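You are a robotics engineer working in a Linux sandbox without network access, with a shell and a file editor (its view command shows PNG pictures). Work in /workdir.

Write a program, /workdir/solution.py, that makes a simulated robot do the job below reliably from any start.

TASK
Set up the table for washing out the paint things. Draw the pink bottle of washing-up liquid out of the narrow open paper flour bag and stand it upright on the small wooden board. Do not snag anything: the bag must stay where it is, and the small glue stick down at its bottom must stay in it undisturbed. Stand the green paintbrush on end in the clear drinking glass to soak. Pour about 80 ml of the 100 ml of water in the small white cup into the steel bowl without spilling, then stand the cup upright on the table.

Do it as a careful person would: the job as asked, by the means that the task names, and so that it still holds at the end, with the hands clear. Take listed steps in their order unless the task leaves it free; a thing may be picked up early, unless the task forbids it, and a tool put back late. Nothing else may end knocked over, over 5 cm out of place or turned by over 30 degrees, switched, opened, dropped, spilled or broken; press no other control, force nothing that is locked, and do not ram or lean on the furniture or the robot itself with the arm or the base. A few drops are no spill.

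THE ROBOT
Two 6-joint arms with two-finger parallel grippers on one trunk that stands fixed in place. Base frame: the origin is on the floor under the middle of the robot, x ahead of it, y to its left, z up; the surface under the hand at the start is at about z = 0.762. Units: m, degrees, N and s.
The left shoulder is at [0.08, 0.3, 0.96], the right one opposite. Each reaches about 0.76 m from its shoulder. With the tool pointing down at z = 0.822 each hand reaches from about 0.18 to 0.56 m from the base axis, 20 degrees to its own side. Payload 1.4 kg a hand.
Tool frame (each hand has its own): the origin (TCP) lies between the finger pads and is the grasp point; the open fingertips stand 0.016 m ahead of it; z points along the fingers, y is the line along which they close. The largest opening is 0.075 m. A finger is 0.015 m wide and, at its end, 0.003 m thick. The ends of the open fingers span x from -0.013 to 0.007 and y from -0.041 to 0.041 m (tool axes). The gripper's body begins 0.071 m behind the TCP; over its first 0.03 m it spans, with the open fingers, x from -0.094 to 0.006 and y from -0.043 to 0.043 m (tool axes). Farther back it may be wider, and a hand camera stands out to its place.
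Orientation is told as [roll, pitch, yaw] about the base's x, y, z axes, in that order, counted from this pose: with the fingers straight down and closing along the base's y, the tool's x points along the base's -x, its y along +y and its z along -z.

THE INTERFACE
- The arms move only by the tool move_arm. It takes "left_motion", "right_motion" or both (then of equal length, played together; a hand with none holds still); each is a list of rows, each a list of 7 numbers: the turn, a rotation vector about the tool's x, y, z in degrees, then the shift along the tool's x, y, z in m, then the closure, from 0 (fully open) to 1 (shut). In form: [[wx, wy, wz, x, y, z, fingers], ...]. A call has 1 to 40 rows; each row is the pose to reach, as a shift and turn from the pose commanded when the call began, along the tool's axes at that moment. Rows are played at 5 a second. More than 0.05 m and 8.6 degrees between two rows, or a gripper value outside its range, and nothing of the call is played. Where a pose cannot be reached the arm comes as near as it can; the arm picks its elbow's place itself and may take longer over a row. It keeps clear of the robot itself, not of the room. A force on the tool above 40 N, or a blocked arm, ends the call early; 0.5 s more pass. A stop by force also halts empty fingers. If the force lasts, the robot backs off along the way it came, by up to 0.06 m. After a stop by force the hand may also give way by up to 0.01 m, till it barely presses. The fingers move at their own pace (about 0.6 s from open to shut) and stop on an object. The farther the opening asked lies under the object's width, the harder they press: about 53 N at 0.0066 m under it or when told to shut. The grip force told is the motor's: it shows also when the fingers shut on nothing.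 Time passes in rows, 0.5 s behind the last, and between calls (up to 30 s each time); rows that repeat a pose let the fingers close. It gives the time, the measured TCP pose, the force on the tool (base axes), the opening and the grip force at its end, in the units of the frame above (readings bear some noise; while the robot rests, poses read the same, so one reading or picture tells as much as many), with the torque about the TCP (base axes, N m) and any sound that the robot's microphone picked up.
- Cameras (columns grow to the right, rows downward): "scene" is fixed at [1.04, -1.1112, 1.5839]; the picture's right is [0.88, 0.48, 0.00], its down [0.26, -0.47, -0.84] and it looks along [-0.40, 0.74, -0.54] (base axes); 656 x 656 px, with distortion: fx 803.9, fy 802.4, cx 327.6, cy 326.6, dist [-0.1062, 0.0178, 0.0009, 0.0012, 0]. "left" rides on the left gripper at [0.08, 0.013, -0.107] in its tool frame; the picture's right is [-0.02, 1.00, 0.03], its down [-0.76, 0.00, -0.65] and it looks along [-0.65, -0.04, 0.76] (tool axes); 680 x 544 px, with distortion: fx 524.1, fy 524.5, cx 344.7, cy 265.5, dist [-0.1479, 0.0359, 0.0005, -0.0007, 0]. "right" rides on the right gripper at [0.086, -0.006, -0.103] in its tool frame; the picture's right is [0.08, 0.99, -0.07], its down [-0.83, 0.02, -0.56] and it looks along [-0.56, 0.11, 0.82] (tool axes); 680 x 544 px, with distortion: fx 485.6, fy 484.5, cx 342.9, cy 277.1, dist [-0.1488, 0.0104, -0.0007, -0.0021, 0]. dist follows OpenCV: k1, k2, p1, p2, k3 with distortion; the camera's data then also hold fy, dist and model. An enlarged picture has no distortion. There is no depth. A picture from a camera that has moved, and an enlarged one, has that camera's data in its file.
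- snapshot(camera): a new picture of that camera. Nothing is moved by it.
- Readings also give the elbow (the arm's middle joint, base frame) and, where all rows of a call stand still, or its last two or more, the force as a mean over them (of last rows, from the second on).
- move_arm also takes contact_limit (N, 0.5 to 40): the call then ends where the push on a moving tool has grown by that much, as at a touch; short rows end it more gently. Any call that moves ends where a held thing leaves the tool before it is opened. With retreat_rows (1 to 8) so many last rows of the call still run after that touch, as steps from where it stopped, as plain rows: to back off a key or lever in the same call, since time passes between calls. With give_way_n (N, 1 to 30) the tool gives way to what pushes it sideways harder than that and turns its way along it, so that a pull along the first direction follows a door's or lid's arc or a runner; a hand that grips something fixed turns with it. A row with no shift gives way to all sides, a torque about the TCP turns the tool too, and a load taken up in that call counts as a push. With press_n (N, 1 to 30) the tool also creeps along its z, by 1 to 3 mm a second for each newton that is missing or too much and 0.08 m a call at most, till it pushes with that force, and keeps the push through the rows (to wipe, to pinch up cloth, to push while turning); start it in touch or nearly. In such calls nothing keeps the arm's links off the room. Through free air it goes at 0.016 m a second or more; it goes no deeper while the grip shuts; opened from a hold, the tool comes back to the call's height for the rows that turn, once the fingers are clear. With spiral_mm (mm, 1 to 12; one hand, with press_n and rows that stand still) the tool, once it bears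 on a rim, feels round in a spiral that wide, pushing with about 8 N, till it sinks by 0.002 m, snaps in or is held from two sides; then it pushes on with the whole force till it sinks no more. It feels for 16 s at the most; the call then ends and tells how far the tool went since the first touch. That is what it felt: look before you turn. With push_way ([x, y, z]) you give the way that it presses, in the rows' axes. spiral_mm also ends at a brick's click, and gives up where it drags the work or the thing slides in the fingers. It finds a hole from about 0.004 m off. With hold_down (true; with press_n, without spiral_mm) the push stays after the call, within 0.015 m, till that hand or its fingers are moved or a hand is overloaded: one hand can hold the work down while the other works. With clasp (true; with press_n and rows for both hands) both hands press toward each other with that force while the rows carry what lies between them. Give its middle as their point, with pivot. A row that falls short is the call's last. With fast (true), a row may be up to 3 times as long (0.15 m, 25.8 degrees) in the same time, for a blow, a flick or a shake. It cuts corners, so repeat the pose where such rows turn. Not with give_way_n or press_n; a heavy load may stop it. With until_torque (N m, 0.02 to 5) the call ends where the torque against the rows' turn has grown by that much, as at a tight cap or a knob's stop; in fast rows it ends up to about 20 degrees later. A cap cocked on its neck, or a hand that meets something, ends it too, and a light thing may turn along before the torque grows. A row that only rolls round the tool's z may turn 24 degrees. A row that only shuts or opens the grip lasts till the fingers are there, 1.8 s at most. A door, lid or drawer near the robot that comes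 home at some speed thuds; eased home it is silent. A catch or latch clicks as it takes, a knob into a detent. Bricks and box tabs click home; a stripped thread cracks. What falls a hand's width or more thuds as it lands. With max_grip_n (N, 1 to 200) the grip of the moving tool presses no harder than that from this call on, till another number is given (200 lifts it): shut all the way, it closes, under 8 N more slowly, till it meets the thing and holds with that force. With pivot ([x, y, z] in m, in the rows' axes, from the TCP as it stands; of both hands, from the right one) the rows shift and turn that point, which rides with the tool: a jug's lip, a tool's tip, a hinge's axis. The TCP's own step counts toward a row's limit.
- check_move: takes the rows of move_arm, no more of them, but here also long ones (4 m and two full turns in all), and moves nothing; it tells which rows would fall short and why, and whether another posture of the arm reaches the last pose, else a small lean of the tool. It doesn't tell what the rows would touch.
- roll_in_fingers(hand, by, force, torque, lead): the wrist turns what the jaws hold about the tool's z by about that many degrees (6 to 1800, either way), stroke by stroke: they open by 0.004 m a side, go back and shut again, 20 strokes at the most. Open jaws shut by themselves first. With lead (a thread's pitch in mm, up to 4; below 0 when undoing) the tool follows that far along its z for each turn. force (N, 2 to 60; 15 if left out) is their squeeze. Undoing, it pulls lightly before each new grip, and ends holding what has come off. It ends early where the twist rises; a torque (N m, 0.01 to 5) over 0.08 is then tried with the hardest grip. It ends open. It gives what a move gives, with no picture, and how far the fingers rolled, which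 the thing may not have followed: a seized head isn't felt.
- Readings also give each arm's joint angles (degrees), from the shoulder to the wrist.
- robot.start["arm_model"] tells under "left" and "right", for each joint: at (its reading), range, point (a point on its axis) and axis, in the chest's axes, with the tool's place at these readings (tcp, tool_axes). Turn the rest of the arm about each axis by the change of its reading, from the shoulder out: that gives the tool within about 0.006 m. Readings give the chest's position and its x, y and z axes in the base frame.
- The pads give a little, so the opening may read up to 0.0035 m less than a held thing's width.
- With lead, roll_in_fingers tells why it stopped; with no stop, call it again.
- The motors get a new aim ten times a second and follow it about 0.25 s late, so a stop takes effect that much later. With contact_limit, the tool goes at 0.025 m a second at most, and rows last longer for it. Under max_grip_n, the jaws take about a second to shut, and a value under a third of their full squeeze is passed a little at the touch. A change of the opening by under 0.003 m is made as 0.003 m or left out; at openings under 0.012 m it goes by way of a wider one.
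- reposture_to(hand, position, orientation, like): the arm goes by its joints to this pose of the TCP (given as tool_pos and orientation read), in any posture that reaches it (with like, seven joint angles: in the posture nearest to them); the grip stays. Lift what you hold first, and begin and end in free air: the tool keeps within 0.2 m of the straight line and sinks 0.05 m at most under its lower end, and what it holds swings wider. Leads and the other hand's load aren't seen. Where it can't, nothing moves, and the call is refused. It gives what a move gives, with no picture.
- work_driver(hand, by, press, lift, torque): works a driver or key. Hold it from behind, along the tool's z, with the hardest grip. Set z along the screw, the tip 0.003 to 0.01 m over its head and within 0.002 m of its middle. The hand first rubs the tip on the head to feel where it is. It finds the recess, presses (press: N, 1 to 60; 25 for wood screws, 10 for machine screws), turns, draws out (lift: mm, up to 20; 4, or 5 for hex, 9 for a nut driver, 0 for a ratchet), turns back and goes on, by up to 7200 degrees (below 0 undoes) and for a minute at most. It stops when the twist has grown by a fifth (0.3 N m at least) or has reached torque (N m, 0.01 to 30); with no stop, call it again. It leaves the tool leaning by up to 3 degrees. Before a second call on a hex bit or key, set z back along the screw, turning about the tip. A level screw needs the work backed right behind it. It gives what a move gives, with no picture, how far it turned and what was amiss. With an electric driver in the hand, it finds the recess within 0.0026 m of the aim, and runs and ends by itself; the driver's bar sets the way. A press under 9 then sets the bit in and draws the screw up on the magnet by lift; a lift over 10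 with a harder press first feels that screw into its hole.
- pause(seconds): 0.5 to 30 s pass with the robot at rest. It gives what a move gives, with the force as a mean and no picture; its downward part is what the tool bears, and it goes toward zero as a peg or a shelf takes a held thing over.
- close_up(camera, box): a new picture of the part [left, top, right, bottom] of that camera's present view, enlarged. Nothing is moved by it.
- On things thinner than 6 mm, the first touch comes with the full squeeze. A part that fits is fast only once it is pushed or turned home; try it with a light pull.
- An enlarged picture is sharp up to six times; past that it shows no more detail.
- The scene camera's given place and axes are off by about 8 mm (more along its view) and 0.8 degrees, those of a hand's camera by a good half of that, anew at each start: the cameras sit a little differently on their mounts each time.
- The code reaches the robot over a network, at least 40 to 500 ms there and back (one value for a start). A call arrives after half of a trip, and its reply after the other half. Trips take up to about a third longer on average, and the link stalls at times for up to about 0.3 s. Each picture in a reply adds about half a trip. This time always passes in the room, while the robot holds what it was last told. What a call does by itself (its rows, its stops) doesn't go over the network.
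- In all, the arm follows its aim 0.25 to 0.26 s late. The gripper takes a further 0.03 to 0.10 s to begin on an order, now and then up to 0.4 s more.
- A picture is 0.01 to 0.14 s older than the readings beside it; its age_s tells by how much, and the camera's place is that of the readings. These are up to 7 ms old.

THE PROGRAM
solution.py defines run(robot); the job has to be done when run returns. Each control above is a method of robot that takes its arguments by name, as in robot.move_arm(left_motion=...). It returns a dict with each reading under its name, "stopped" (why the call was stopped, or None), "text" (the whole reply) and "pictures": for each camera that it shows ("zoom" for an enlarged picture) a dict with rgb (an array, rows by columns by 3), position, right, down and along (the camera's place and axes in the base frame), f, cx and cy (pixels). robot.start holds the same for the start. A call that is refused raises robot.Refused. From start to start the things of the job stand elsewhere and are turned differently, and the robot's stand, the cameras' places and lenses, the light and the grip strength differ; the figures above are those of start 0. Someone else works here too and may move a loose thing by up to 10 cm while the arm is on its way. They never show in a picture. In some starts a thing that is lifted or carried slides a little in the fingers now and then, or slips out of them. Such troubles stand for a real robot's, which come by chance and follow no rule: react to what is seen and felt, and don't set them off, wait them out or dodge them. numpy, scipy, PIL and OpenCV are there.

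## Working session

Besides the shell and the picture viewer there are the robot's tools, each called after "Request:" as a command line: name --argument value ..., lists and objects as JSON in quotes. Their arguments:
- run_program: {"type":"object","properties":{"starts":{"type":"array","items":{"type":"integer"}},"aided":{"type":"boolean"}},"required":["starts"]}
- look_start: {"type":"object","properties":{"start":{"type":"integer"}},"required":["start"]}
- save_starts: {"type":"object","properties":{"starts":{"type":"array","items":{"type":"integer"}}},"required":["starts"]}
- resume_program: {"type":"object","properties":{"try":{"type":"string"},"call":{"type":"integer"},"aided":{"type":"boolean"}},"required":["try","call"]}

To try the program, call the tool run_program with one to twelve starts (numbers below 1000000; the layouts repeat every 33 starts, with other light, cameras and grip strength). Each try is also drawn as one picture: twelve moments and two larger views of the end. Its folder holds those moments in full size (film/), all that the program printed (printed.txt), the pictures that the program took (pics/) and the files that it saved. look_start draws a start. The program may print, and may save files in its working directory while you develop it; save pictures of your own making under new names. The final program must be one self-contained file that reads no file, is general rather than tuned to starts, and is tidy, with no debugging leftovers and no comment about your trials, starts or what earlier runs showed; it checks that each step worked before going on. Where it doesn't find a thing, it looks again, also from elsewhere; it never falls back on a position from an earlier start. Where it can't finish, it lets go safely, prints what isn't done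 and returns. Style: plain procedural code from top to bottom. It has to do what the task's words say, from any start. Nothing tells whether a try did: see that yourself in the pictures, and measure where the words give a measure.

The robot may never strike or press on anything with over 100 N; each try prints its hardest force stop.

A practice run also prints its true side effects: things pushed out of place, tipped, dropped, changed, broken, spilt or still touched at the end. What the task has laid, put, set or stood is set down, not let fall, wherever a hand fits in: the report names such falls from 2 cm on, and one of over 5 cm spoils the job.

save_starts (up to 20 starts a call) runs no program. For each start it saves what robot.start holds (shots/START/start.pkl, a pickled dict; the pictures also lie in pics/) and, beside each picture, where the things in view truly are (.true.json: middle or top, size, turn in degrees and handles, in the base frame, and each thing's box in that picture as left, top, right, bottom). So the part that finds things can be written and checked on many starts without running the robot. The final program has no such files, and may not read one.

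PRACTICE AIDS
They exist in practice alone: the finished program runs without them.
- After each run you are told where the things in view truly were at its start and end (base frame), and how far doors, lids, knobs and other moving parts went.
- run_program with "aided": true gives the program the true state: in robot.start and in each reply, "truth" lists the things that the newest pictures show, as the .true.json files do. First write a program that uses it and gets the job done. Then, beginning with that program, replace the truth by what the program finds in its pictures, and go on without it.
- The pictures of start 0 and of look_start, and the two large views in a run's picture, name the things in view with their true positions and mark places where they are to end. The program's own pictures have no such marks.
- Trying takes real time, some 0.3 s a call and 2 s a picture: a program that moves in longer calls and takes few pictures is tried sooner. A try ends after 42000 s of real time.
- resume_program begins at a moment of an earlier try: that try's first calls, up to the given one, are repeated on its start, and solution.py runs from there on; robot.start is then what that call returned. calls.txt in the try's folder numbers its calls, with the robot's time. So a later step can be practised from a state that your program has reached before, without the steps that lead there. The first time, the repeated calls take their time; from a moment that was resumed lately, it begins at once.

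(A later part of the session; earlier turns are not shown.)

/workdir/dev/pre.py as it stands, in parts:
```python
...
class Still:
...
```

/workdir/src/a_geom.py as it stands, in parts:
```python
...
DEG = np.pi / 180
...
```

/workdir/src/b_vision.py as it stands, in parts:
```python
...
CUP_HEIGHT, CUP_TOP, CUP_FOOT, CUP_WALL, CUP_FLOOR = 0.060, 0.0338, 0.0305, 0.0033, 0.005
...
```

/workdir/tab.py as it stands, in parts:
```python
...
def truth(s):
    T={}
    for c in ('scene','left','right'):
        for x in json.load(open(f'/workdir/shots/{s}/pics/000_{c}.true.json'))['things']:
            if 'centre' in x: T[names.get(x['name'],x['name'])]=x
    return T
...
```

```bash
cd /workdir && cat src/i_steps.py dev/dbg.py dev/pourtest.py dev/pre.py dev/t8.py dev/par.sh pv.py
```

```text
# ---------------------------------------------------------------- taking and setting down

GOES_TO = {"bottle": "board", "brush": "glass", "cup": "bowl"}
WEIGHT = {"bottle": 4.1, "brush": 0.15, "cup": 2.2}
BALANCE_HEIGHT = {"bottle": 0.09, "brush": 0.0, "cup": 0.027}
GRIP_FORCE = {"bottle": 50, "brush": 30, "cup": 25}


def moved_with(w, tools, name, before):
    """Tool poses that were planned for a thing at an earlier pose, made to fit its present one."""
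    now = thing_pose(w, name)
    return now @ inverse(before) @ tools if name == "brush" else shifted(tools, (now - before)[:3, 3])


def has_moved(w, name, before):
    change = difference(before, thing_pose(w, name))
    return length(change[:3]) > 0.015 or (name in ("brush", "board") and abs(change[5]) > 8 * DEG)


def look_closely(w, arm, name, like):
    if aim_camera(w, arm, name, middle_of(w, name), like, 0.22 + SHAPES[name][2]) and name in sight_all(w, arm["name"]):
        return
    locate(w, name, arm)


def reach_for(w, name):
    """Bring an open hand around a thing, looking again at each stage. Gives the plan for it."""
    for _ in range(5):
        locate(w, GOES_TO[name])
        locate(w, name)
        for arm in w["arms"].values():
            park(w, arm)
        plan, before = plan_taking(w, name), thing_pose(w, name)
        arm, (ready, grip) = plan["arm"], plan["tools"][0]
        log("plan", name, arm["name"], plan["cost"], plan["relay"], joints_for(arm, grip) / DEG)  #DBG
        for seen in (GOES_TO[name], name)[plan["relay"]:]:
            look_closely(w, arm, seen, (PARKED + joints_for(arm, ready)) / 2)
        if has_moved(w, name, before):
            continue
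        travel(w, arm, joints_for(arm, moved_with(w, ready, name, before)))
        for short in (0.035, 0.0, None):
            locate(w, name, arm)
            if has_moved(w, name, before):
                go_straight(w, arm, ready)
                break
            if short is None:
                return dict(plan, tools=[moved_with(w, tools, name, before) for tools in plan["tools"]])
            if short == 0 and name == "brush":
                set_fingers(w, arm, OPENING[name])
            go_straight(w, arm, backed_off(moved_with(w, grip, name, before), short + 0.012 * (name == "brush")), 0.4)
            settle(w, arm, 0.001)
    raise RuntimeError(f"the {name} doesn't stay in its place")


def between_the_pads(name, held):
    """A thing's pose in the tool after the pads have centred it and lined it up."""
    axis = held[:3, 0 if name == "brush" else 2]
    held = pose(from_vector(np.cross(axis, unit(axis * [1, 0, 1])))) @ held
    return shifted(held, [0, -held[1, 3], 0])


def bear_load(w, arm):
    """Judge the load's weight by how far the arm hangs under its goal, and make up for it."""
    yields = levers(arm, arm["q"], arm["hook"]) / STIFFNESS / FRICTION
    extra = yields @ ((arm["q"] - arm["goal"]) / FRICTION) / (yields @ yields + 1)
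    log("  extra weight", extra)  #DBG
    follow(w, arm, arm["goal"], weight=arm["weight"] + np.clip(extra, -1, 1))
    settle(w, arm, 0.002)


def grasp(w, name):
    """Take a thing and lift it clear. Gives the plan that was followed."""
    plan = reach_for(w, name)
    arm, grip, lifted = plan["arm"], plan["tools"][0][1], plan["tools"][1][0]
    go_straight(w, arm, shifted(grip, -0.003 * (name == "brush") * UP), 0.2)
    log_state(w, arm, name, "at grip")  #DBG
    set_fingers(w, arm, 0.0, GRIP_FORCE[name])
    log_state(w, arm, name, "shut")  #DBG
    if abs(arm["gap"] - GRIP_WIDTH[name]) > 0.007:
        raise RuntimeError(f"the fingers missed the {name}")
    held = between_the_pads(name, inverse(tool_of(arm)) @ thing_pose(w, name))
    note_held(w, arm, name, held, [0.003, 0.0007, 0.003, DEG, 3 * DEG, DEG])
    arm["hook"] = carried(held, [BALANCE_HEIGHT[name] * UP])[0]
    go_straight(w, arm, shifted(grip, 0.003 * UP), weight=WEIGHT[name])
    go_straight(w, arm, shifted(grip, 0.015 * UP), 0.2)
    if name != "brush":
        bear_load(w, arm)
    if name == "bottle":
        draw_out(w, arm, grip, lifted)
    else:
        go_straight(w, arm, lifted, 0.3)
    log_state(w, arm, name, "lifted")  #DBG
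    return plan


def draw_out(w, arm, grip, lifted):
    """Draw the bottle up in short stages, easing toward the bag's middle once it is past the glue stick."""
    upright = thing_pose(w, "bottle")[:3, :3]
    inward = (thing_pose(w, "bag") - grip)[:3, 3] * [1, 1, 0]
    for share in np.linspace(0.2, 1, 5):
        stage = nudged(grip, share * difference(grip, lifted))
        go_straight(w, arm, shifted(stage, 0.006 * unit(inward) * np.clip(2 * share - 0.6, 0, 1)), 0.25)
        log_state(w, arm, "bottle", "draw")  #DBG
        settle(w, arm, 0.003, 1)
    hanging = pose(tool_of(arm)[:3, :3].T @ turn(2, heading(upright[:, 0]))) @ pose(at=-COLLAR_HEIGHT * UP)
    note_held(w, arm, "bottle", between_the_pads("bottle", hanging), [0.003, 0.0007, 0.003, DEG, DEG, DEG])


def check_grip(w, arm):
    """Measure anew how the thing sits in the fingers, for it may have slid."""
    name, held = load_of(w, arm)
    note_held(w, arm, name, held, [0.006, 0.0007, 0.006, 0.5 * DEG, (1 if name == "bottle" else 8) * DEG, 0.5 * DEG])
    for camera in (arm["name"], "scene", other_arm(w, arm)["name"]):
        if share_in_sight(w, camera, name) > 0.45:
            sight(w, picture_of(w, camera, name, thing_pose(w, name), 0.03), name)
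    arm["hook"] = carried(load_of(w, arm)[1], [BALANCE_HEIGHT[name] * UP])[0]
    log("  grip change", w["x"][w["things"][name]["slot"]] / np.repeat([1e-3, DEG], 3))  #DBG
    log_state(w, arm, name, "checked")  #DBG


def let_go(w, arm, away):
    """Open the fingers from a thing that has been set down, and draw the hand back."""
    name = load_of(w, arm)[0]
    note_standing(w, name, thing_pose(w, name), STANDING * [0.15, 0.15, 1, 1, 1, 0.3])
    set_fingers(w, arm, OPENING[name])
    settle(w, arm, 0.003, 1)
    go_straight(w, arm, away, 0.4)
    if OPENING[name] < WIDEST_GAP:
        set_fingers(w, arm, WIDEST_GAP)


def set_down(w, arm, tools):
    """Lower what the hand holds, hand its weight over to what is under it and let go."""
    (above, down), (_, away) = tools
    travel(w, arm, joints_for(arm, above), 0.5)
    go_straight(w, arm, shifted(down, 0.012 * UP), 0.3)
    settle(w, arm, 0.002)
    go_straight(w, arm, shifted(down, -0.002 * UP), 0.1)
    follow(w, arm, arm["goal"], weight=0.0)
    log_state(w, arm, load_of(w, arm)[0], "down")  #DBG
    let_go(w, arm, away)


def take(w, name):
    """Get a thing into a hand that can use it, by way of another place on the table if need be."""
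    for _ in range(3):
        if name in w["things"] and w["things"][name]["holder"]:
            break
        plan = grasp(w, name)
        if plan["relay"]:
            set_down(w, plan["arm"], plan["tools"][2:4])
    if not w["things"][name]["holder"]:
        raise RuntimeError(f"the {name} could not be taken in a grip that will do")
    return w["arms"][w["things"][name]["holder"]]


def bring(w, name):
    """Take a thing and carry it over its goal, making sure of both there. Gives the arm and the tool poses that follow."""
    arm, goal = take(w, name), GOES_TO[name]
    check_grip(w, arm)
    for _ in range(4):
        park(w, other_arm(w, arm))
        tools, before, held = plan_using(w, arm), thing_pose(w, goal), load_of(w, arm)[1]
        travel(w, arm, joints_for(arm, tools[0][0]), 0.8 if name == "brush" else 0.5)
        settle(w, arm, 0.003)
        locate(w, goal, arm)
        check_grip(w, arm)
        slide = held @ inverse(load_of(w, arm)[1])
        tools = [moved_with(w, part, goal, before) @ slide for part in tools]
        reached = joint_room(arm, joints_for(arm, np.concatenate(tools))).min() > -DEG
        if reached and not has_moved(w, goal, before) and length(difference(np.eye(4), slide) * [1, 1, 1, 0.1, 0.1, 0.1]) < 0.008:
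            return arm, tools
    raise RuntimeError(f"the {name} could not be brought over the {goal}")


# ---------------------------------------------------------------- the job

def bottle_onto_board(w):
    set_down(w, *bring(w, "bottle"))


def brush_into_glass(w):
    arm, ((above,), (down, leaning), (_, away)) = bring(w, "brush")
    go_straight(w, arm, above, 0.4)
    settle(w, arm, 0.002)
    go_straight(w, arm, shifted(down, 0.01 * UP), 0.3)
    settle(w, arm, 0.002)
    go_straight(w, arm, np.array([down, leaning]), 0.2)
    log_state(w, arm, "brush", "leaning")  #DBG
    del w["things"]["brush"]
    arm["weight"] = 0.0
    set_fingers(w, arm, 0.022)
    set_fingers(w, arm, WIDEST_GAP)
    go_straight(w, arm, away, 0.3)


def pour_water(w):
    home = thing_pose(w, "cup")[:3, 3]
    arm, (tools,) = bring(w, "cup")
    pour_test(w, arm, tools)  #DBG
    check_grip(w, arm)
    set_down(w, arm, plan_setting(w, arm, home))


def run(robot):
    w = new_world(robot)
    log_start(w)  #DBG
    try:
        for arm in w["arms"].values():
            go_straight(w, arm, shifted(tool_of(arm), 0.1 * UP))
            park(w, arm)
        survey(w)
        log_things(w)  #DBG
        for step in (bottle_onto_board, brush_into_glass, pour_water):
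            log("==", step.__name__)  #DBG
            step(w)
            for arm in w["arms"].values():
                park(w, arm)
    except Exception:  #DBG
        import traceback; log(traceback.format_exc())  #DBG
    log_save(w)  #DBG

import pickle as _pk, time as _time
_OUT=[];_LOG=[];_MOV=[];_FIT=[];_TR={}
_NM={"washing-up liquid":'bottle',"breakfast board":'board',"paintbrush":'brush',"glass":'glass',"paint cup":'cup',"steel bowl":'bowl',"bag of flour":'bag'}
np.set_printoptions(precision=1,suppress=True,linewidth=200)
_T=[0.]
def log(*a):
    _OUT.append('%3.0f '%_T[0]+' '.join(('%.2f'%x if isinstance(x,float) else ' '.join(str(x).split()) if isinstance(x,np.ndarray) else str(x)) for x in a));open('log.txt','w').write('\n'.join(_OUT)+'\n')
def log_move(w,a,reply,n):
    _T[0]=reply['time'];hand=a['name']
    _MOV.append(dict(hand=hand,t=reply['time'],n=n,order=a['order'].copy(),read=a['read'].copy(),goal=a['goal'].copy(),q=a['q'].copy(),way=a['way'].copy(),weight=a['weight'],hook=np.array(a['hook']),gap=a['gap'],force=reply[hand+'_force'],told=a['told'],drag=a['drag'].copy()))
    odd=[l for l in reply['text'].split('\n') if not l.startswith(('left_','right_','chest','time')) and 'joints allow' not in l]
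    if odd: log('  !!',odd)
def truths(r): return {_NM.get(t['name'],t['name']):t for t in r.get('truth') or [] if 'centre' in t}
def log_start(w): _TR.update(truths(w['robot'].start))
def log_pic(w,cam,r):
    p=dict(list(r['pictures'].values())[0],camera=cam);p['rgb']=cv2.imencode('.jpg',p['rgb'][...,::-1],[cv2.IMWRITE_JPEG_QUALITY,97,cv2.IMWRITE_JPEG_SAMPLING_FACTOR,cv2.IMWRITE_JPEG_SAMPLING_FACTOR_444])[1];_TR.update(truths(r))
    _LOG.append(dict(cam=cam,pic=p,truth=truths(r),t=_T[0],w=_pk.dumps({k:v for k,v in w.items() if k not in('robot','lenses','certainty')})))
def log_fit(w,p,n,f):
    if not f: log('    .',len(_LOG)-1,p['camera'],n,'none');return
    view,at,wt=f['dbg'];W=240;im=np.clip(view['rgb'],0,255).astype(np.uint8);s=W/im.shape[0];im=cv2.resize(im,(W,W),interpolation=cv2.INTER_AREA)
    for a,k in zip(at,wt): cv2.circle(im,tuple(int(v) for v in np.round(((a+.5)*s-.5)*8)),5,(0,255,255) if k>.5 else (255,0,0),-1,cv2.LINE_AA,3)
    _FIT.append(dict(i=len(_LOG)-1,n=n,cam=p['camera'],found=f['found'],im=cv2.imencode('.jpg',im)[1]))
    if f['found']<=GOOD_FIT: log('    .',len(_LOG)-1,p['camera'],n,'poor',float(f['found']))
_add=add_sighting
def add_sighting(w,p,n,f):
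    ok=_add(w,p,n,f)
    if n!='fingers': _FIT[-1].update(ok=ok,misfit=f['misfit'])
    log('    .',len(_LOG)-1,p['camera'],n,float(f['found']),'misfit %.0f'%f['misfit'],'' if ok else 'REFUSED');return ok
_MID=dict(bottle=.1125,board=.006,brush=0,glass=.048,cup=.03,bowl=.046,bag=.094)
def _err(w,n): return 1000*(carried(thing_pose(w,n),[[0,0,_MID[n]]])[0]-_TR[n]['centre']) if n in _TR else 1000*thing_pose(w,n)[:3,3]
def log_things(w): log('things',*[x for n in w['things'] for x in (n,np.round(_err(w,n)).astype(int))])
def log_state(w,a,n,tag):
    o=[]
    if _TR:
        take_picture(w,'scene',middle_of(w,n),.2)
        if n in _LOG[-1]['truth']: o=['#%d'%(len(_LOG)-1),'err',_err(w,n),'tilt',_TR[n]['tilt'],'%.0f'%(np.arccos(min(thing_pose(w,n)[2,2],1))/DEG)]+(['bag',_TR['bag']['centre'],_TR['bag']['tilt']] if n=='bottle' and 'bag' in _TR else [])
    log('  ',tag,'off',difference(tool_at(a,a['goal']),tool_of(a))/np.repeat([1e-3,DEG],3),'gap %.1f'%(1000*a['gap']),*o)
def log_save(w):
    log('end; pictures',len(_LOG),'moves',len(_MOV),'cpu',_time.process_time())
    _pk.dump(dict(pics=_LOG,moves=_MOV,fits=_FIT,lenses=w['lenses']),open('log.pkl','wb'))
def weigh(w,arm):
    base=arm['order'].copy();out=[]
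    for s in (1,-1,1,-1):
        d=s*DEG*np.array([0,0,0,1.5,1.2*np.sign(levers(arm,arm['q'],arm['hook'])[4]),0])
        send(w,arm,[base+d*k for k in(.5,1,1,.75,.5,.25,0,0)]);out.append(np.r_[(arm['read']-base)/DEG,arm['told'][2,3]*1000-900,_MOV[-1]['force'][2]])
    log('weigh',np.array(out),'lev',levers(arm,arm['q'],arm['hook'])*100);return base
def pour_test(w,arm,tools):
    other=other_arm(w,arm);go_straight(w,arm,tools[0],.3);settle(w,arm)
    log('observer',aim_camera(w,other,'cup',middle_of(w,'cup')))
    base=weigh(w,arm)
    for deg in (25,40,50,60,66,72):
        s=deg*DEG/FULL_TILT*4;k=min(int(s),3)
        go_straight(w,arm,nudged(tools[k],(s-k)*difference(tools[k],tools[k+1])),.15,weight=arm['weight']-.15*(deg>25));settle(w,arm,.003);w['robot'].pause(seconds=1.5)
        log_state(w,arm,'cup','tilt %d'%deg)
        take_picture(w,other['name'],middle_of(w,'cup'),.14);take_picture(w,arm['name'])
    go_straight(w,arm,tools[3::-1],.4);send(w,arm,[base]);weigh(w,arm)
import os;os.environ['OMP_NUM_THREADS']='1';os.environ['OPENBLAS_NUM_THREADS']='1'
import sys,pickle,time,glob;sys.path.insert(0,'/workdir')
from tab import truth
from mont import mont
for _f in sorted(glob.glob('/workdir/src/*.py')): exec(compile(open(_f).read(),_f,'exec'))
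np.set_printoptions(precision=2,suppress=True,linewidth=200)
FITS=[]
def log(*a): pass
def log_pic(*a): pass
def log_move(*a): pass
def log_fit(w,p,n,f):
    if f: FITS.append((n,f))
def tpose(t,n):
    c=np.array(t['centre'],float)
    if n!='brush': c[2]=t['foot_top_z'][0]
    return pose(turn(2,t['yaw']*DEG),c)
def dbgim(m,txt='',W=260):
    view,at,w=m['dbg'];im=np.clip(view['rgb'],0,255).astype(np.uint8);s=W/im.shape[0];im=cv2.resize(im,(W,W),interpolation=cv2.INTER_CUBIC)
    for a,k in zip(at,w): cv2.circle(im,tuple(np.round(((a+.5)*s-.5)*8).astype(int)),5,(0,255,255) if k>.5 else (255,0,0),-1,cv2.LINE_AA,3)
    cv2.putText(im,f"{m['found']:.2f} "+txt,(20,14),0,.45,(255,255,0));return im
class Still:
    def __init__(s,k): s.start=pickle.load(open(f'/workdir/shots/{k}/start.pkl','rb'))
    def snapshot(s,camera): return {'pictures':{camera:s.start['pictures'][camera]}}
    def close_up(s,camera,box): return {'pictures':{'zoom':s.start['pictures'][camera]}}
def true_world(s):
    T=truth(s);w=new_world(Still(s))
    if s==7: T['glass']=dict(centre=[.68,-.02,.8],yaw=0,foot_top_z=[.76,0])
    if 'bag' not in T:
        b=T['bottle'];T['bag']=dict(b,centre=list(carried(tpose(b,'bottle'),[[.015,0,0]])[0]))
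    for n in THINGS: note_standing(w,n,tpose(T[n],n))
    for a in w['arms'].values(): a['read']=PARKED;a['goal']=PARKED
    refresh_arms(w);return w
def loadrun(r):
    r=r.split('_');L=pickle.load(open(f'/workdir/runs/{int(r[0]):03d}_start{r[1]}/log.pkl','rb'));return L
def at_pic(L,i):
    l=L['pics'][i];w=pickle.loads(l['w']);w['lenses']=L['lenses'];p=dict(l['pic']);p['rgb']=cv2.imdecode(p['rgb'],1)[...,::-1].copy();return w,p
def unwrap(p,frame):
    eye=inverse(frame)[:3,3];z=np.arange(.062,-.004,-.00025)[:,None];a=heading(eye)+np.pi+np.linspace(-1,1,130);r=CUP_FOOT-CUP_WALL+(CUP_TOP-CUP_FOOT)*z/CUP_HEIGHT
    im=sample(p['rgb'].astype(np.float32),pixels(p,carried(frame,xyz(r*np.cos(a),r*np.sin(a),z).reshape(-1,3)))).reshape(len(z),-1,3)
    im=np.clip(im*230/np.percentile(im,97),0,255).astype(np.uint8)
    for k in range(0,61,5): im[8+4*(60-k),:8 if k%10==0 else 4]=(255,0,0)
    cv2.putText(im,'el%.0f'%(np.arcsin(unit(eye-.05*UP)[2])/DEG),(60,255),0,.4,(255,255,0));return im
exec(open('/workdir/dev/pre.py').read())
for s in map(int,sys.argv[1:]):
    w=true_world(s);o=f'{s:2d}';t=time.time()
    for n in ('bottle','brush','cup'):
      try:
        p=plan_taking(w,n);o+=f" | {p['arm']['name'][0]} {p['cost']:.1f}"+' relay'*p['relay']
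        if n=='cup':
            held=inverse(p['tools'][0][1])@thing_pose(w,n);b=thing_pose(w,'bowl')[:3,3]
            o+=f" p{np.arcsin(-p['tools'][0][1][2,2])/DEG:.0f}"
            if not p['relay']:
                c=p['tools'][2]@held;d=-c[-1][2,:3]*[1,1,0];lip=carried(c,[unit(d)*CUP_TOP+UP*.06])[:,0]-b
                o+=f" psi{((heading(d)-heading(inverse(held)[:3,2]))/DEG+180)%360-180:.0f} off{length(lip[0,:2])*1000:.0f} h{lip[0,2]*1000:.0f}-{lip[-1,2]*1000:.0f}"
      except RuntimeError: o+=f' | {n} NONE'
      if n=='bottle': note_standing(w,n,thing_pose(w,'board'))
      if n=='brush': del w['things'][n]
    print(o,f'{time.time()-t:.0f}s')
par () 
{ 
    python3 $1 $(seq 0 16) > v/a.txt 2>&1 & python3 $1 $(seq 17 32) > v/b.txt 2>&1;
    wait;
    cat v/a.txt v/b.txt
}
par $1
import sys,pickle,cv2,glob,numpy as np
from mont import mont
# pv.py COLS W run:idx,idx  (prefix f = fit overlays of that picture)
ims=[]
for a in sys.argv[3:]:
    r,ix=a.split(':');r=r.split('_');L=pickle.load(open(f'/workdir/runs/{int(r[0]):03d}_start{r[1]}/log.pkl','rb'))
    for i in ix.split(','):
        new=[f['im'] for f in L['fits'] if f['i']==int(i[1:])] if i[0]=='f' else [L['pics'][int(i)]['pic']['rgb']]
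        for e in new:
            im=cv2.imdecode(e,1);im=np.ascontiguousarray(im if i[0]=='f' else im[...,::-1]);im=cv2.resize(im,None,fx=int(sys.argv[2])/im.shape[1],fy=int(sys.argv[2])/im.shape[1],interpolation=cv2.INTER_AREA)
            cv2.putText(im,r[1]+':'+i,(3,14),0,.45,(255,255,0));ims.append(im)
mont(ims,'/workdir/v/m.jpg',int(sys.argv[1]),int(sys.argv[2]),False)
```

```bash
cd /workdir && ls runs && ls runs/007_start4 && grep -v '     \. ' runs/007_start4/log.txt | cut -c1-220 && cat tab.py mont.py
```

```text
003_start0
004_start0
004_start33
004_start66
004_start99
005_start0
006_start0
006_start10
006_start16
006_start2
006_start5
006_start6
007_start2
007_start23
007_start4
calls.txt
film
film.png
log.pkl
log.txt
pics
printed.txt
solution.py
 25 things bag [ 0 -3 -3] bowl [-2 -4 -3] board [ 3 -6 -3] bottle [ 0 -3 -2] cup [-5 -6 -3] brush [ 0 -5 -2] glass [ 0 -5 -3]
 25 == bottle_onto_board
 30 plan bottle left 2.02 False [ 24.9 37.5 95.8 -32.7 89.3 0.3]
 54    at grip off [-0.9 -1. -1. -0.1 0.2 -0.2] gap 74.9 #37 err [ 1.3 -3.5 -0.5] tilt 0 0 bag [0.624, 0.02, 0.86] 0
 56    shut off [-0.6 -0.5 -1. -0.1 0.2 0. ] gap 30.0 #38 err [ 2.3 -2.5 -1.5] tilt 1 0 bag [0.624, 0.02, 0.86] 0
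 60   extra weight 0.57
 65    draw off [-0.8 1.5 2.2 0.2 -0.2 -0.1] gap 30.0 #39 err [ 1.5 -2.9 -1.7] tilt 1 0 bag [0.624, 0.02, 0.86] 0
 67    draw off [-1.1 1. 0.1 0.3 -0.1 -0.3] gap 30.0 #40 err [ 1. -4.5 -1.2] tilt 1 0 bag [0.624, 0.02, 0.86] 0
 70    draw off [-0.1 4.5 -0. 0.1 -0.5 -0. ] gap 30.0 #41 err [ 1.6 -2.7 -0.7] tilt 1 1 bag [0.624, 0.02, 0.86] 0
 74    draw off [-2.5 -1.9 1.6 -0. 0.2 0. ] gap 30.0 #42 err [ 1.2 -2.7 -2.5] tilt 1 0 bag [0.624, 0.02, 0.86] 0
 77    draw off [-0.5 -0.8 0.6 0.1 -0. -0.1] gap 30.0 #43 err [ 1.5 -3.3 -1.9] tilt 1 0 bag [0.624, 0.02, 0.86] 0
 77    lifted off [-0.5 -0.8 0.6 0.1 -0. -0.1] gap 30.0 #44 err [ 1. -3. -3.9] tilt 1 0 bag [0.624, 0.02, 0.86] 0
 77   grip change [ 0.2 -0. -3.7 -0. 0.3 0.2]
 77    checked off [-0.5 -0.8 0.6 0.1 -0. -0.1] gap 30.0 #48 err [-2.7 -0.8 -3.4] tilt 1 1 bag [0.624, 0.02, 0.86] 0
 88   grip change [-1.3 0.1 4.1 0. -0.4 -0.1]
 88    checked off [-1.4 -0.7 0.8 -0. 0.3 -0.2] gap 30.0 #52 err [ 2.7 -4. -1.9] tilt 0 0 bag [0.624, 0.02, 0.86] 0
 98    down off [-0.9 0.7 2.8 -0.1 -0.5 0.1] gap 30.0 #53 err [ 3.3 -3.7 -0.5] tilt 0 1 bag [0.624, 0.02, 0.86] 0
106 == brush_into_glass
106 plan brush right 2.12 False [ 45.5 28.3 127.6 18.9 110.2 -105.8]
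130    at grip off [-0.7 0.4 3.9 -0.1 0. -0.1] gap 39.8 #61 err [-1.3 -2.6 -0.1] tilt 0 0
132    shut off [ 2.1 2.3 3.8 0.2 -0.6 -0.1] gap 12.0 #62 err [-4.3 -5.6 -1.1] tilt 1 0
136    lifted off [ 0.3 -4. -1.9 -0.8 0.1 -0.2] gap 12.0 #63 err [-1.7 -2.4 0. ] tilt 0 1
136   grip change [ 0.5 0.1 0.7 0. -0.3 -0. ]
136    checked off [ 0.3 -4. -1.9 -0.8 0.1 -0.2] gap 12.0 #65 err [-1.2 -2.8 -0.8] tilt 0 1
147   grip change [ 0.2 0. -2.2 -0. 0.5 0.1]
147    checked off [ 0.3 0.6 -1.5 0. 0.3 0.2] gap 12.0 #68 err [-0.5 -3.8 2.5] tilt 90 89
159    leaning off [ 0.5 1.2 3.7 0.4 -0.8 -0.2] gap 12.0 #69 err [-0.2 -5.4 1.1] tilt 77 77
168 == pour_water
168 plan cup right 2.46 False [-34.5 18.7 147. -37.9 88.8 -1.5]
190    at grip off [ 1.6 -1.5 1.9 -0.3 -0.4 0.1] gap 74.9 #77 err [-4.7 -3. 0.5] tilt 0 0
191    shut off [ 1.2 -2.1 2.3 -0.3 -0.4 0. ] gap 66.2 #78 err [-3.7 -2. 0.5] tilt 0 0
195   extra weight -0.25
198    lifted off [ 0. -0.2 -0.6 -0.3 -0.2 0. ] gap 66.2 #79 err [-3.6 -2.1 0.6] tilt 0 0
198   grip change [ 0.2 -0.1 -0.5 0.1 0.2 -0.1]
198    checked off [ 0. -0.2 -0.6 -0.3 -0.2 0. ] gap 66.2 #82 err [-4.2 -2. 0.7] tilt 0 0
206   grip change [ 3.2 0.7 1.3 -0. -0.1 0.1]
206    checked off [ 0.6 -0.9 -0.7 0.1 -0.1 -0. ] gap 66.2 #85 err [-4.7 -2.8 -3.7] tilt 1 0
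212 observer True
221 weigh [[ -0.2 1.4 0.7 2.1 0.8 -0.1 -37.6 -4.6] [ -0.2 1.2 0.7 1.9 0.3 -0.1 -35.6 -4.5] [ -0.1 1. 0.7 2.4 0.9 -0.1 -35.4 -2.6] [ -0.1 1. 0.8 1.1 0.3 -0.1 -31.6 -4.2]] lev [-0.1 39.5 31.5 12.8 5.3 0. ]
227    tilt 25 off [-0.8 -1.1 -1.2 0.1 -0. -0.3] gap 66.2 #86 err [-5.9 -4.6 -2.9] tilt 25 25
235    tilt 40 off [-0.1 -0.3 -1.5 0.3 -0.3 -0.1] gap 66.2 #89 err [-6.5 -5.4 -2.1] tilt 39 40
241    tilt 50 off [ 0.4 -1. -0.9 0.4 0.2 0.1] gap 66.2 #92 err [-6.6 -4.6 -1.3] tilt 50 50
247    tilt 60 off [ 0.3 -0.6 -0.6 0.7 -0.2 0. ] gap 66.2 #95 err [-5.6 -5. -1.1] tilt 59 59
253    tilt 66 off [-0.4 -0.5 0.3 0.5 -0.2 0.4] gap 66.0 #98 err [-5.9 -4.6 0.1] tilt 65 65
258    tilt 72 off [ 0.7 0. -1.5 0.8 -0.2 0. ] gap 66.0 #101 err [-5.5 -4.5 -0.3] tilt 71 71
278 weigh [[ -0. 1.2 0.8 0.7 0.9 0.1 -32.4 -3. ] [ -0.1 1.1 0.3 0.9 -0.1 -0. -29.2 -3.4] [ -0. 1. 0.4 1.3 0.3 -0. -30.2 -2.5] [ -0. 0.9 0.4 0.4 -0.1 -0. -26.8 -2.5]] lev [-0.1 40. 32. 13.2 5.3 0.1]
278   grip change [-1.9 -0.4 -1.1 0. 0. -0.1]
278    checked off [ 7.8 1.3 11. -0.2 -2.2 0.7] gap 66.0 #106 err [-4.9 -3.1 -1.7] tilt 3 2
290    down off [ 0.3 -2.3 1.2 -0.5 -0.4 -0.2] gap 66.0 #107 err [-4.7 -1.8 -0.5] tilt 1 1
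301 end; pictures 108 moves 118 cpu 14.70
import json,sys,glob
import numpy as np
names={"washing-up liquid":'bottle',"breakfast board":'board',"paintbrush":'brush',"glass":'glass',"paint cup":'cup',"steel bowl":'bowl',"bag of flour":'bag'}
def truth(s):
    T={}
    for c in ('scene','left','right'):
        for x in json.load(open(f'/workdir/shots/{s}/pics/000_{c}.true.json'))['things']:
            if 'centre' in x: T[names.get(x['name'],x['name'])]=x
    return T
ss=sorted(int(p.split('/')[-1]) for p in glob.glob('/workdir/shots/*'))
if __name__=='__main__':
  for s in ss:
    T=truth(s); o=f'{s:3d} '
    for n in ['bottle','board','brush','glass','cup','bowl']:
        if n not in T: o+=f'{n} none'.ljust(24); continue
        c=T[n]['centre']; o+=f"{n[:3]} {c[0]:.2f},{c[1]:5.2f} L{100*np.hypot(c[0]-.06,c[1]-.3)-2:.0f} R{100*np.hypot(c[0]-.06,c[1]+.3)-2:.0f} |"
    print(o, [n for n in T if n not in names.values()], T['cup']['size'] if s>32 else '')
import sys
from PIL import Image, ImageDraw
def mont(files,out,cols=4,w=490,label=True):
    ims=[Image.open(f).convert('RGB') if isinstance(f,str) else Image.fromarray(f) for f in files]
    ims=[i.resize((w,round(i.height*w/i.width)),Image.LANCZOS) for i in ims]
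    h=max(i.height for i in ims); rows=(len(ims)+cols-1)//cols
    W=Image.new('RGB',(w*min(cols,len(ims)),h*rows))
    for k,i in enumerate(ims):
        if label: ImageDraw.Draw(i).text((3,3),files[k][-32:] if isinstance(files[k],str) else str(k),fill=(0,255,255))
        W.paste(i,(w*(k%cols),h*(k//cols)))
    W.save(out,quality=90)
if __name__=='__main__': mont(sys.argv[3:],'v/m.jpg',int(sys.argv[1]),int(sys.argv[2]))
```

View /workdir/start0/pics/000_scene.png

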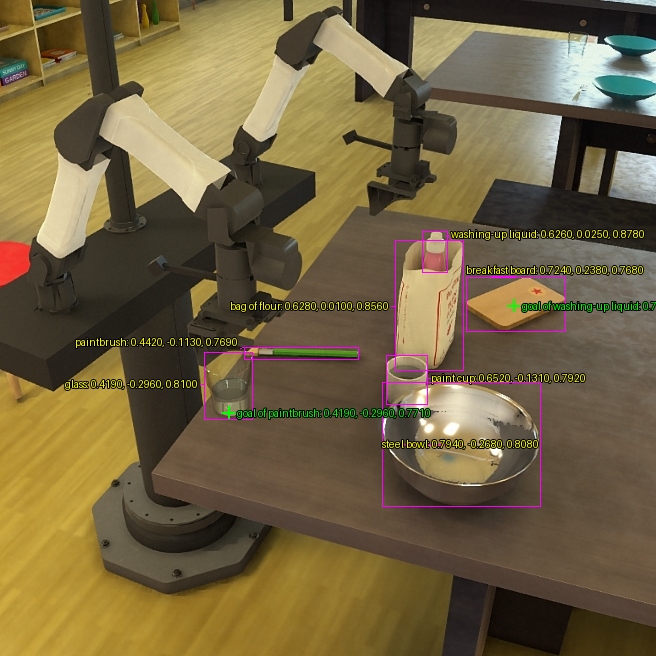

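```bash
cd /workdir && python3 pv.py 6 300 7_4:86,89,92,95,98,101,87,90,93,96,99,102,88,91,94,97,100,103 && python3 tab.py | head -33 | cut -c1-175
```

```text
  0 bot 0.63, 0.03 L61 R63 |boa 0.72, 0.24 L65 R83 |bru 0.44,-0.11 L54 R41 |gla 0.42,-0.30 L68 R34 |cup 0.65,-0.13 L71 R60 |bow 0.79,-0.27 L91 R71 | [] 
  1 bot 0.65,-0.48 L96 R60 |boa 0.64,-0.22 L76 R57 |bru 0.41,-0.37 L74 R33 |gla 0.14,-0.77 L105 R46 |cup 0.58,-0.71 L111 R64 |bow 0.35,-0.83 L114 R58 | [] 
  2 bot 0.53, 0.14 L47 R62 |boa 0.58, 0.30 L50 R77 |bru 0.45, 0.01 L47 R48 |gla 0.67, 0.03 L65 R67 |cup 0.40,-0.37 L73 R33 |bow 0.65,-0.17 L73 R58 | [] 
  3 bot 0.60,-0.43 L89 R53 |boa 0.62,-0.21 L74 R55 |bru 0.41,-0.38 L74 R34 |gla 0.55,-0.57 L97 R53 |cup 0.13,-0.60 L89 R29 |bow 0.31,-0.79 L109 R53 | [] 
  4 bot 0.62, 0.04 L60 R64 |boa 0.67, 0.30 L59 R84 |bru 0.41,-0.15 L55 R36 |gla 0.58,-0.11 L64 R54 |cup 0.40,-0.51 L86 R38 |bow 0.51,-0.33 L75 R43 | [] 
  5 bot 0.69, 0.08 L65 R72 |boa 0.77, 0.28 L69 R90 |bru 0.54,-0.09 L60 R50 |gla 0.50,-0.23 L67 R43 |cup 0.81,-0.18 L87 R75 |bow 0.69,-0.39 L91 R61 | [] 
  6 bot 0.55, 0.15 L49 R64 |boa 0.58, 0.33 L50 R79 |bru 0.34, 0.04 L37 R42 |gla 0.36,-0.33 L68 R28 |cup 0.69,-0.03 L69 R66 |bow 0.66,-0.27 L81 R58 | [] 
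  7 bot 0.60, 0.16 L54 R69 |boa 0.59, 0.37 L51 R83 |bru 0.42,-0.07 L50 R41 |glass none              cup 0.51,-0.28 L71 R43 |bow 0.72,-0.24 L84 R64 | [] 
  8 bot 0.59,-0.01 L59 R58 |boa 0.51, 0.26 L43 R70 |bru 0.46,-0.12 L56 R42 |gla 0.62,-0.15 L70 R56 |cup 0.41,-0.34 L71 R34 |bow 0.64,-0.43 L91 R57 | [] 
  9 bot 0.62, 0.28 L54 R78 |boa 0.61, 0.41 L55 R88 |bru 0.49, 0.11 L45 R58 |gla 0.40,-0.26 L63 R32 |cup 0.65, 0.15 L59 R73 |bow 0.75,-0.10 L78 R69 | [] 
 10 bot 0.62, 0.07 L58 R65 |boa 0.46, 0.28 L38 R68 |bru 0.45, 0.05 L44 R50 |gla 0.67,-0.10 L71 R62 |cup 0.43,-0.30 L69 R36 |bow 0.65,-0.33 L84 R57 | [] 
 11 bot 0.61, 0.22 L53 R74 |boa 0.49, 0.35 L41 R76 |bru 0.44, 0.14 L39 R56 |gla 0.60, 0.06 L57 R63 |cup 0.34,-0.28 L62 R26 |bow 0.70,-0.20 L79 R62 | [] 
 12 bot 0.50,-0.28 L71 R42 |boa 0.51, 0.00 L52 R53 |bru 0.27,-0.30 L61 R19 |gla 0.10,-0.64 L92 R32 |cup 0.51,-0.47 L87 R46 |bow 0.28,-0.52 L83 R29 | [] 
 13 bot 0.58, 0.17 L51 R68 |boa 0.45, 0.29 L37 R69 |bru 0.46, 0.04 L46 R50 |gla 0.76, 0.17 L69 R83 |cup 0.79,-0.33 L94 R71 |bow 0.70,-0.08 L72 R66 | [] 
 14 bot 0.51, 0.06 L49 R56 |boa 0.46, 0.29 L38 R69 |bru 0.39,-0.04 L46 R40 |gla 0.52,-0.09 L59 R49 |cup 0.34,-0.27 L61 R26 |bow 0.59,-0.34 L81 R51 | [] 
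 15 bot 0.58,-0.01 L58 R57 |boa 0.54, 0.20 L47 R67 |bru 0.40,-0.05 L47 R40 |gla 0.65,-0.20 L75 R57 |cup 0.42,-0.35 L72 R34 |bow 0.66,-0.42 L92 R59 | [] 
 16 bot 0.64, 0.14 L58 R71 |boa 0.60, 0.41 L53 R87 |bru 0.56,-0.04 L59 R54 |gla 0.48,-0.25 L68 R40 |cup 0.68,-0.09 L71 R63 |bow 0.69,-0.31 L85 R61 | [] 
 17 bot 0.65, 0.10 L60 R69 |boa 0.66, 0.34 L58 R85 |bru 0.44,-0.08 L51 R42 |gla 0.47,-0.41 L80 R41 |cup 0.76,-0.01 L75 R74 |bow 0.75,-0.24 L86 R68 | [] 
 18 bot 0.77, 0.04 L73 R76 |boa 0.79, 0.27 L71 R90 |bru 0.60, 0.13 L55 R67 |gla 0.39,-0.06 L47 R39 |cup 0.70,-0.18 L78 R63 |bow 0.48,-0.27 L68 R40 | [] 
 19 bot 0.59,-0.02 L60 R58 |boa 0.43, 0.20 L36 R60 |bru 0.52,-0.17 L64 R46 |gla 0.69,-0.10 L73 R65 |cup 0.36,-0.38 L72 R29 |bow 0.63,-0.45 L92 R57 | [] 
 20 bot 0.64, 0.05 L61 R66 |boa 0.70, 0.23 L62 R81 |bru 0.43,-0.12 L54 R39 |gla 0.61,-0.08 L65 R57 |cup 0.40,-0.45 L80 R35 |bow 0.72,-0.37 L92 R64 | [] 
 21 bot 0.68, 0.03 L65 R68 |boa 0.74, 0.32 L66 R90 |bru 0.51,-0.12 L60 R47 |gla 0.44,-0.31 L70 R36 |cup 0.70,-0.18 L78 R63 |bow 0.72,-0.38 L93 R65 | [] 
 22 bot 0.59, 0.16 L53 R68 |boa 0.60, 0.37 L52 R84 |bru 0.38,-0.09 L49 R36 |gla 0.57,-0.01 L58 R56 |cup 0.44,-0.27 L66 R36 |bow 0.70,-0.25 L83 R62 | [] 
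 23 bot 0.61,-0.01 L61 R60 |boa 0.60, 0.13 L55 R67 |bru 0.50,-0.21 L65 R42 |gla 0.41,-0.42 L78 R35 |cup 0.66,-0.18 L75 R59 |bow 0.67,-0.41 L91 R60 | [] 
 24 bot 0.55,-0.04 L58 R54 |boa 0.39, 0.16 L33 R55 |bru 0.35,-0.06 L44 R36 |gla 0.57,-0.21 L70 R50 |cup 0.38,-0.49 L83 R35 |bow 0.63,-0.41 L89 R56 | [] 
 25 bot 0.60, 0.10 L56 R66 |boa 0.71, 0.28 L63 R84 |bru 0.41, 0.03 L43 R46 |gla 0.71, 0.01 L69 R71 |cup 0.33,-0.39 L72 R26 |bow 0.64,-0.33 L84 R56 | [] 
 26 bot 0.69, 0.09 L64 R72 |boa 0.57, 0.30 L49 R77 |bru 0.44, 0.06 L43 R50 |gla 0.73,-0.07 L75 R69 |cup 0.38,-0.35 L71 R30 |bow 0.68,-0.30 L84 R60 | [] 
 27 bot 0.55, 0.10 L51 R61 |boa 0.41, 0.26 L33 R63 |bru 0.44, 0.03 L44 R48 |gla 0.35,-0.25 L60 R27 |cup 0.69, 0.03 L66 R69 |bow 0.65,-0.31 L83 R57 | [] 
 28 bot 0.57, 0.02 L56 R58 |boa 0.42, 0.26 L34 R64 |bru 0.45,-0.25 L65 R37 |gla 0.71,-0.11 L75 R66 |cup 0.41,-0.47 L83 R37 |bow 0.72,-0.35 L91 R64 | [] 
 29 bot 0.64, 0.02 L62 R64 |boa 0.63, 0.20 L56 R73 |bru 0.45,-0.13 L56 R41 |gla 0.75,-0.06 L75 R71 |cup 0.57,-0.43 L87 R50 |bow 0.83,-0.32 L97 R75 | [] 
 30 bot 0.55, 0.28 L47 R74 |boa 0.41, 0.42 L35 R78 |bru 0.35, 0.08 L35 R46 |gla 0.68, 0.14 L62 R74 |cup 0.42,-0.18 L58 R36 |bow 0.62,-0.12 L68 R57 | [] 
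 31 bot 0.61, 0.22 L53 R74 |boa 0.69, 0.39 L61 R91 |bru 0.48, 0.24 L40 R66 |gla 0.51,-0.23 L67 R43 |cup 0.69, 0.07 L65 R71 |bow 0.73,-0.19 L81 R66 | [] 
 32 bot 0.59, 0.01 L58 R59 |boa 0.68, 0.27 L60 R82 |bru 0.36,-0.16 L53 R31 |gla 0.72,-0.07 L74 R68 |cup 0.35,-0.53 L85 R35 |bow 0.70,-0.43 L95 R63 | [] 
```

View /workdir/v/m.jpg

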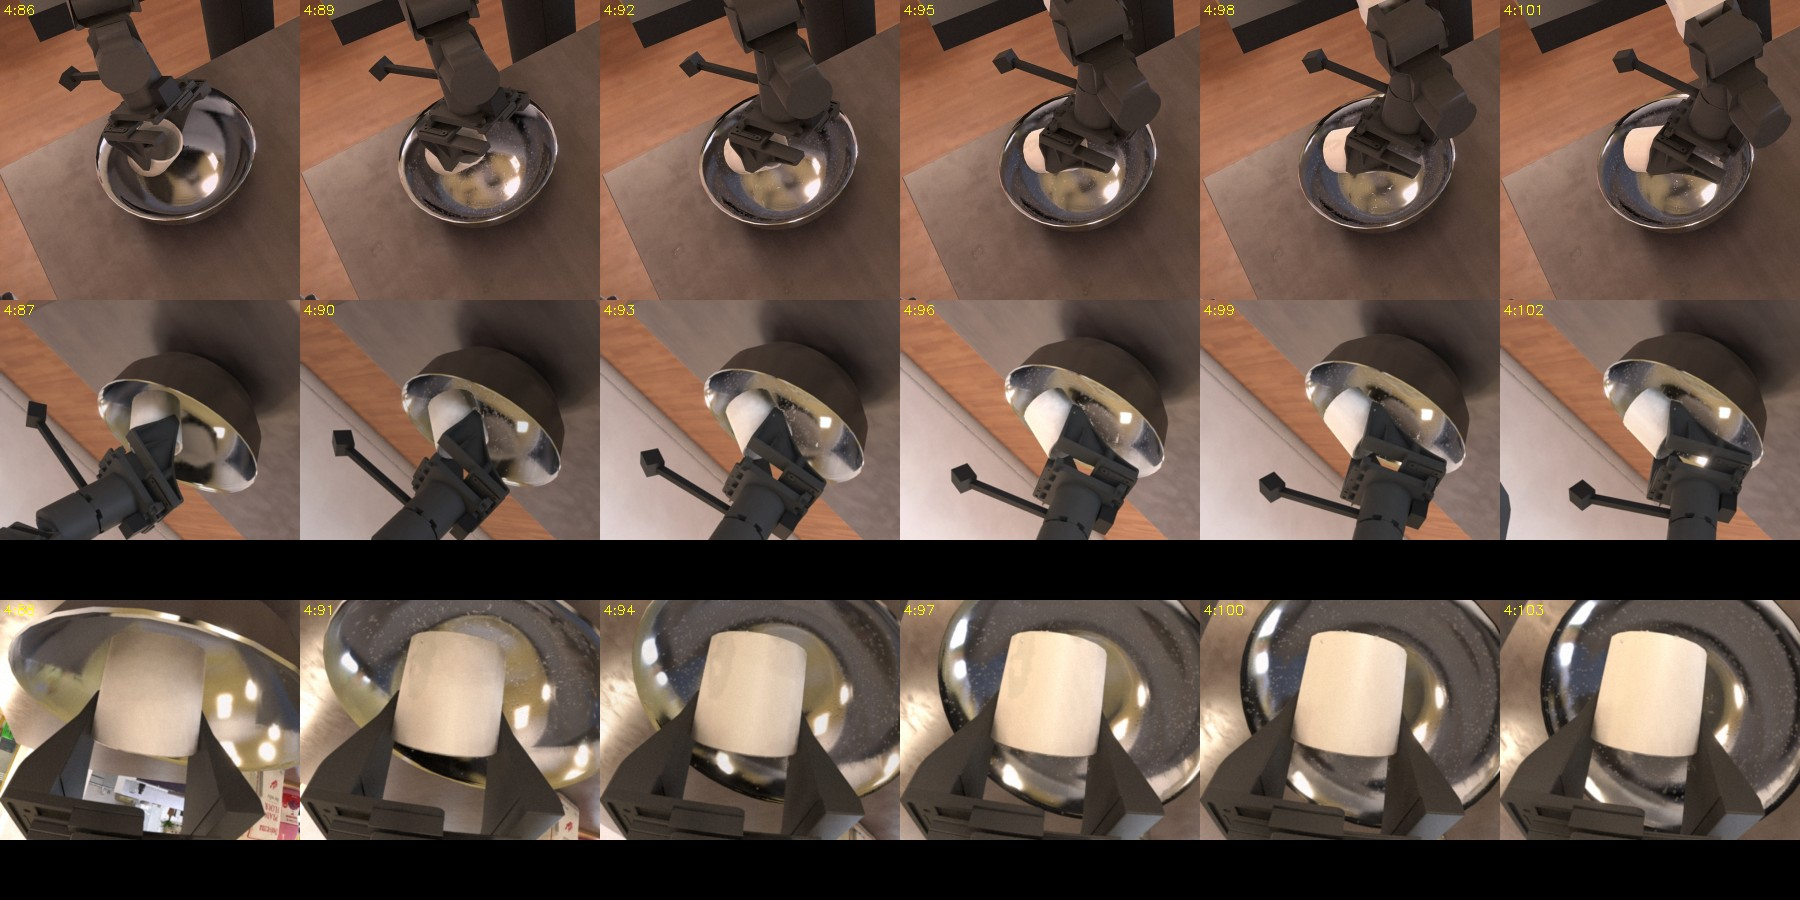

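```bash
cd /workdir && bash dev/par.sh dev/t8.py; cat > dev/t10.py <<'E'
exec(open('/workdir/dev/pre.py').read())
g=np.arange(-.032,.032,.0004);x,y,z=np.meshgrid(g,g,np.arange(CUP_FLOOR,CUP_HEIGHT,.0004)+.0002)
ins=np.hypot(x,y)<CUP_FOOT-CUP_WALL+(CUP_TOP-CUP_FOOT)*z/CUP_HEIGHT;x,z=x[ins],z[ins]
print([(t,round((( z-CUP_HEIGHT)*np.cos(t*DEG)-(x-CUP_TOP+CUP_WALL)*np.sin(t*DEG)<0).sum()*.04**3,1)) for t in (0,20,25,30,40,50,60,64,66,68,70,71,72,76)])
print([(h,round((z<h).sum()*.04**3,1)) for h in (.010,.0122,.0135,.015,.0437)])
for s in (5,17,13,18,29,0):
    T=truth(s);print(s,{k:(T[k]['centre'],T[k]['yaw']) for k in (('bottle','bag','board') if s==18 else ('cup','bowl'))})
print({k:T[k]['size'] for k in T});print([k for k in Still(0).start]);print(Still(0).start['text'][-300:])
E
python3 dev/t10.py
```

```text
 0 | l 2.0 | r 4.9 relay | cup NONE 8s
 1 | r 2.0 | r 1.7 | r 2.6 p31 psi-36 off4 h104-79 1s
 2 | l 2.0 | r 2.0 | r 2.9 p36 psi-37 off7 h96-89 2s
 3 | r 2.0 | r 1.6 | r 3.0 p37 psi33 off4 h100-88 1s
 4 | l 2.0 | r 2.2 | r 2.5 p35 psi25 off10 h94-84 2s
 5 | l 2.0 | r 4.0 | cup NONE 2s
 6 | l 2.0 | r 2.4 | r 2.6 p32 psi35 off5 h103-80 2s
 7 | l 2.0 | r 1.6 | r 3.8 p25 psi45 off14 h98-76 1s
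 8 | r 2.0 | r 1.7 | r 2.9 p37 psi-35 off15 h91-90 2s
 9 | l 2.0 | r 2.3 | l 13.2 relay p30 3s
10 | r 2.1 | r 2.4 | r 2.8 p33 psi-35 off4 h106-83 2s
11 | l 2.1 | l 1.7 | r 4.0 p31 psi-45 off5 h119-88 2s
12 | r 2.0 | r 6.3 relay | r 2.5 p35 psi-1 off10 h94-65 3s
13 | l 2.1 | l 5.2 | r 5.1 p25 psi52 off6 h101-80 2s
14 | l 2.1 | l 2.1 | r 3.0 p34 psi20 off5 h104-73 2s
15 | r 2.0 | r 1.6 | r 3.5 p35 psi37 off7 h136-68 2s
16 | l 2.0 | r 2.8 | r 2.9 p35 psi-39 off13 h108-94 2s
17 | l 2.0 | r 3.1 | cup NONE 2s
18 | bottle NONE | l 2.5 | r 2.7 p34 psi7 off14 h90-71 2s
19 | r 2.0 | r 2.2 | r 2.9 p37 psi35 off8 h99-90 2s
20 | l 2.0 | r 1.7 | r 3.8 p26 psi48 off4 h100-80 2s
21 | l 2.0 | r 2.1 | r 3.5 p32 psi48 off17 h98-87 1s
22 | l 2.0 | r 1.6 | r 3.4 p33 psi-49 off2 h104-85 2s
23 | r 2.0 | r 2.2 | r 2.9 p31 psi38 off17 h95-85 2s
24 | r 2.0 | r 1.6 | r 2.7 p38 psi35 off6 h99-90 2s
25 | l 2.0 | r 2.0 | r 3.2 p36 psi34 off8 h127-86 2s
26 | l 2.2 | l 2.0 | r 3.2 p32 psi39 off1 h117-86 2s
27 | l 2.2 | r 3.3 | r 3.6 p28 psi34 off9 h105-81 2s
28 | r 2.2 | r 1.5 | r 4.1 p30 psi48 off16 h86-81 2s
29 | l 2.1 | r 5.6 relay | cup NONE 5s
30 | l 2.1 | l 1.6 | r 2.9 p36 psi36 off10 h97-95 2s
31 | l 2.0 | l 4.3 | r 4.8 p24 psi49 off13 h99-77 2s
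32 | l 2.0 | r 1.6 | r 3.6 p32 psi45 off12 h98-84 2s
[(0, np.float64(144.7)), (20, np.float64(113.8)), (25, np.float64(105.3)), (30, np.float64(96.2)), (40, np.float64(75.4)), (50, np.float64(50.8)), (60, np.float64(30.0)), (64, np.float64(23.2)), (66, np.float64(20.1)), (68, np.float64(17.2)), (70, np.float64(14.4)), (71, np.float64(13.1)), (72, np.float64(11.9)), (76, np.float64(7.3))]
[(0.01, np.float64(11.5)), (0.0122, np.float64(17.3)), (0.0135, np.float64(20.3)), (0.015, np.float64(24.2)), (0.0437, np.float64(99.3))]
5 {'cup': ([0.815, -0.176, 0.788], -142.0), 'bowl': ([0.685, -0.394, 0.804], -8.0)}
17 {'cup': ([0.763, -0.006, 0.783], 94.0), 'bowl': ([0.754, -0.243, 0.799], -17.0)}
13 {'cup': ([0.789, -0.332, 0.796], 44.0), 'bowl': ([0.701, -0.078, 0.812], -49.0)}
18 {'bottle': ([0.766, 0.041, 0.884], -139.0), 'bag': ([0.754, 0.031, 0.863], -139.0), 'board': ([0.785, 0.269, 0.775], -77.0)}
29 {'cup': ([0.567, -0.435, 0.799], 19.0), 'bowl': ([0.831, -0.317, 0.815], 50.0)}
0 {'cup': ([0.652, -0.131, 0.792], -92.0), 'bowl': ([0.794, -0.268, 0.808], -100.0)}
{'bottle': [0.078, 0.05, 0.225], 'board': [0.11, 0.18, 0.012], 'brush': [0.202, 0.018, 0.013], 'cup': [0.068, 0.068, 0.06], 'bowl': [0.22, 0.22, 0.092], 'glass': [0.077, 0.073, 0.096], 'bag': [0.121, 0.081, 0.188]}
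['stopped', 'text', 'time', 'left_tool_pos', 'left_orientation', 'left_force', 'left_moment', 'left_finger_gap', 'left_finger_force', 'left_joint angles', 'left_elbow', 'right_tool_pos', 'right_orientation', 'right_force', 'right_moment', 'right_finger_gap', 'right_finger_force', 'right_joint angles', 'right_elbow', 'chest position', 'chest axes', 'pictures', 'arm_model']
.0, -0.5, 0.1]
right_moment: [0.01, -0.02, 0.02]
right_finger_gap: 0.0751
right_finger_force: 0.1
right_joint angles: [0.1, 26.7, 0.0, 93.3, 59.6, 89.7, -0.2]
right_elbow: [0.1988, -0.3001, 1.196]
chest position: [0.0003, -0.0001, 0.96]
chest axes: [[1.0, 0.0, 0.0], [0.0, 1.0, 0.0], [0.0, 0.0, 1.0]]
```

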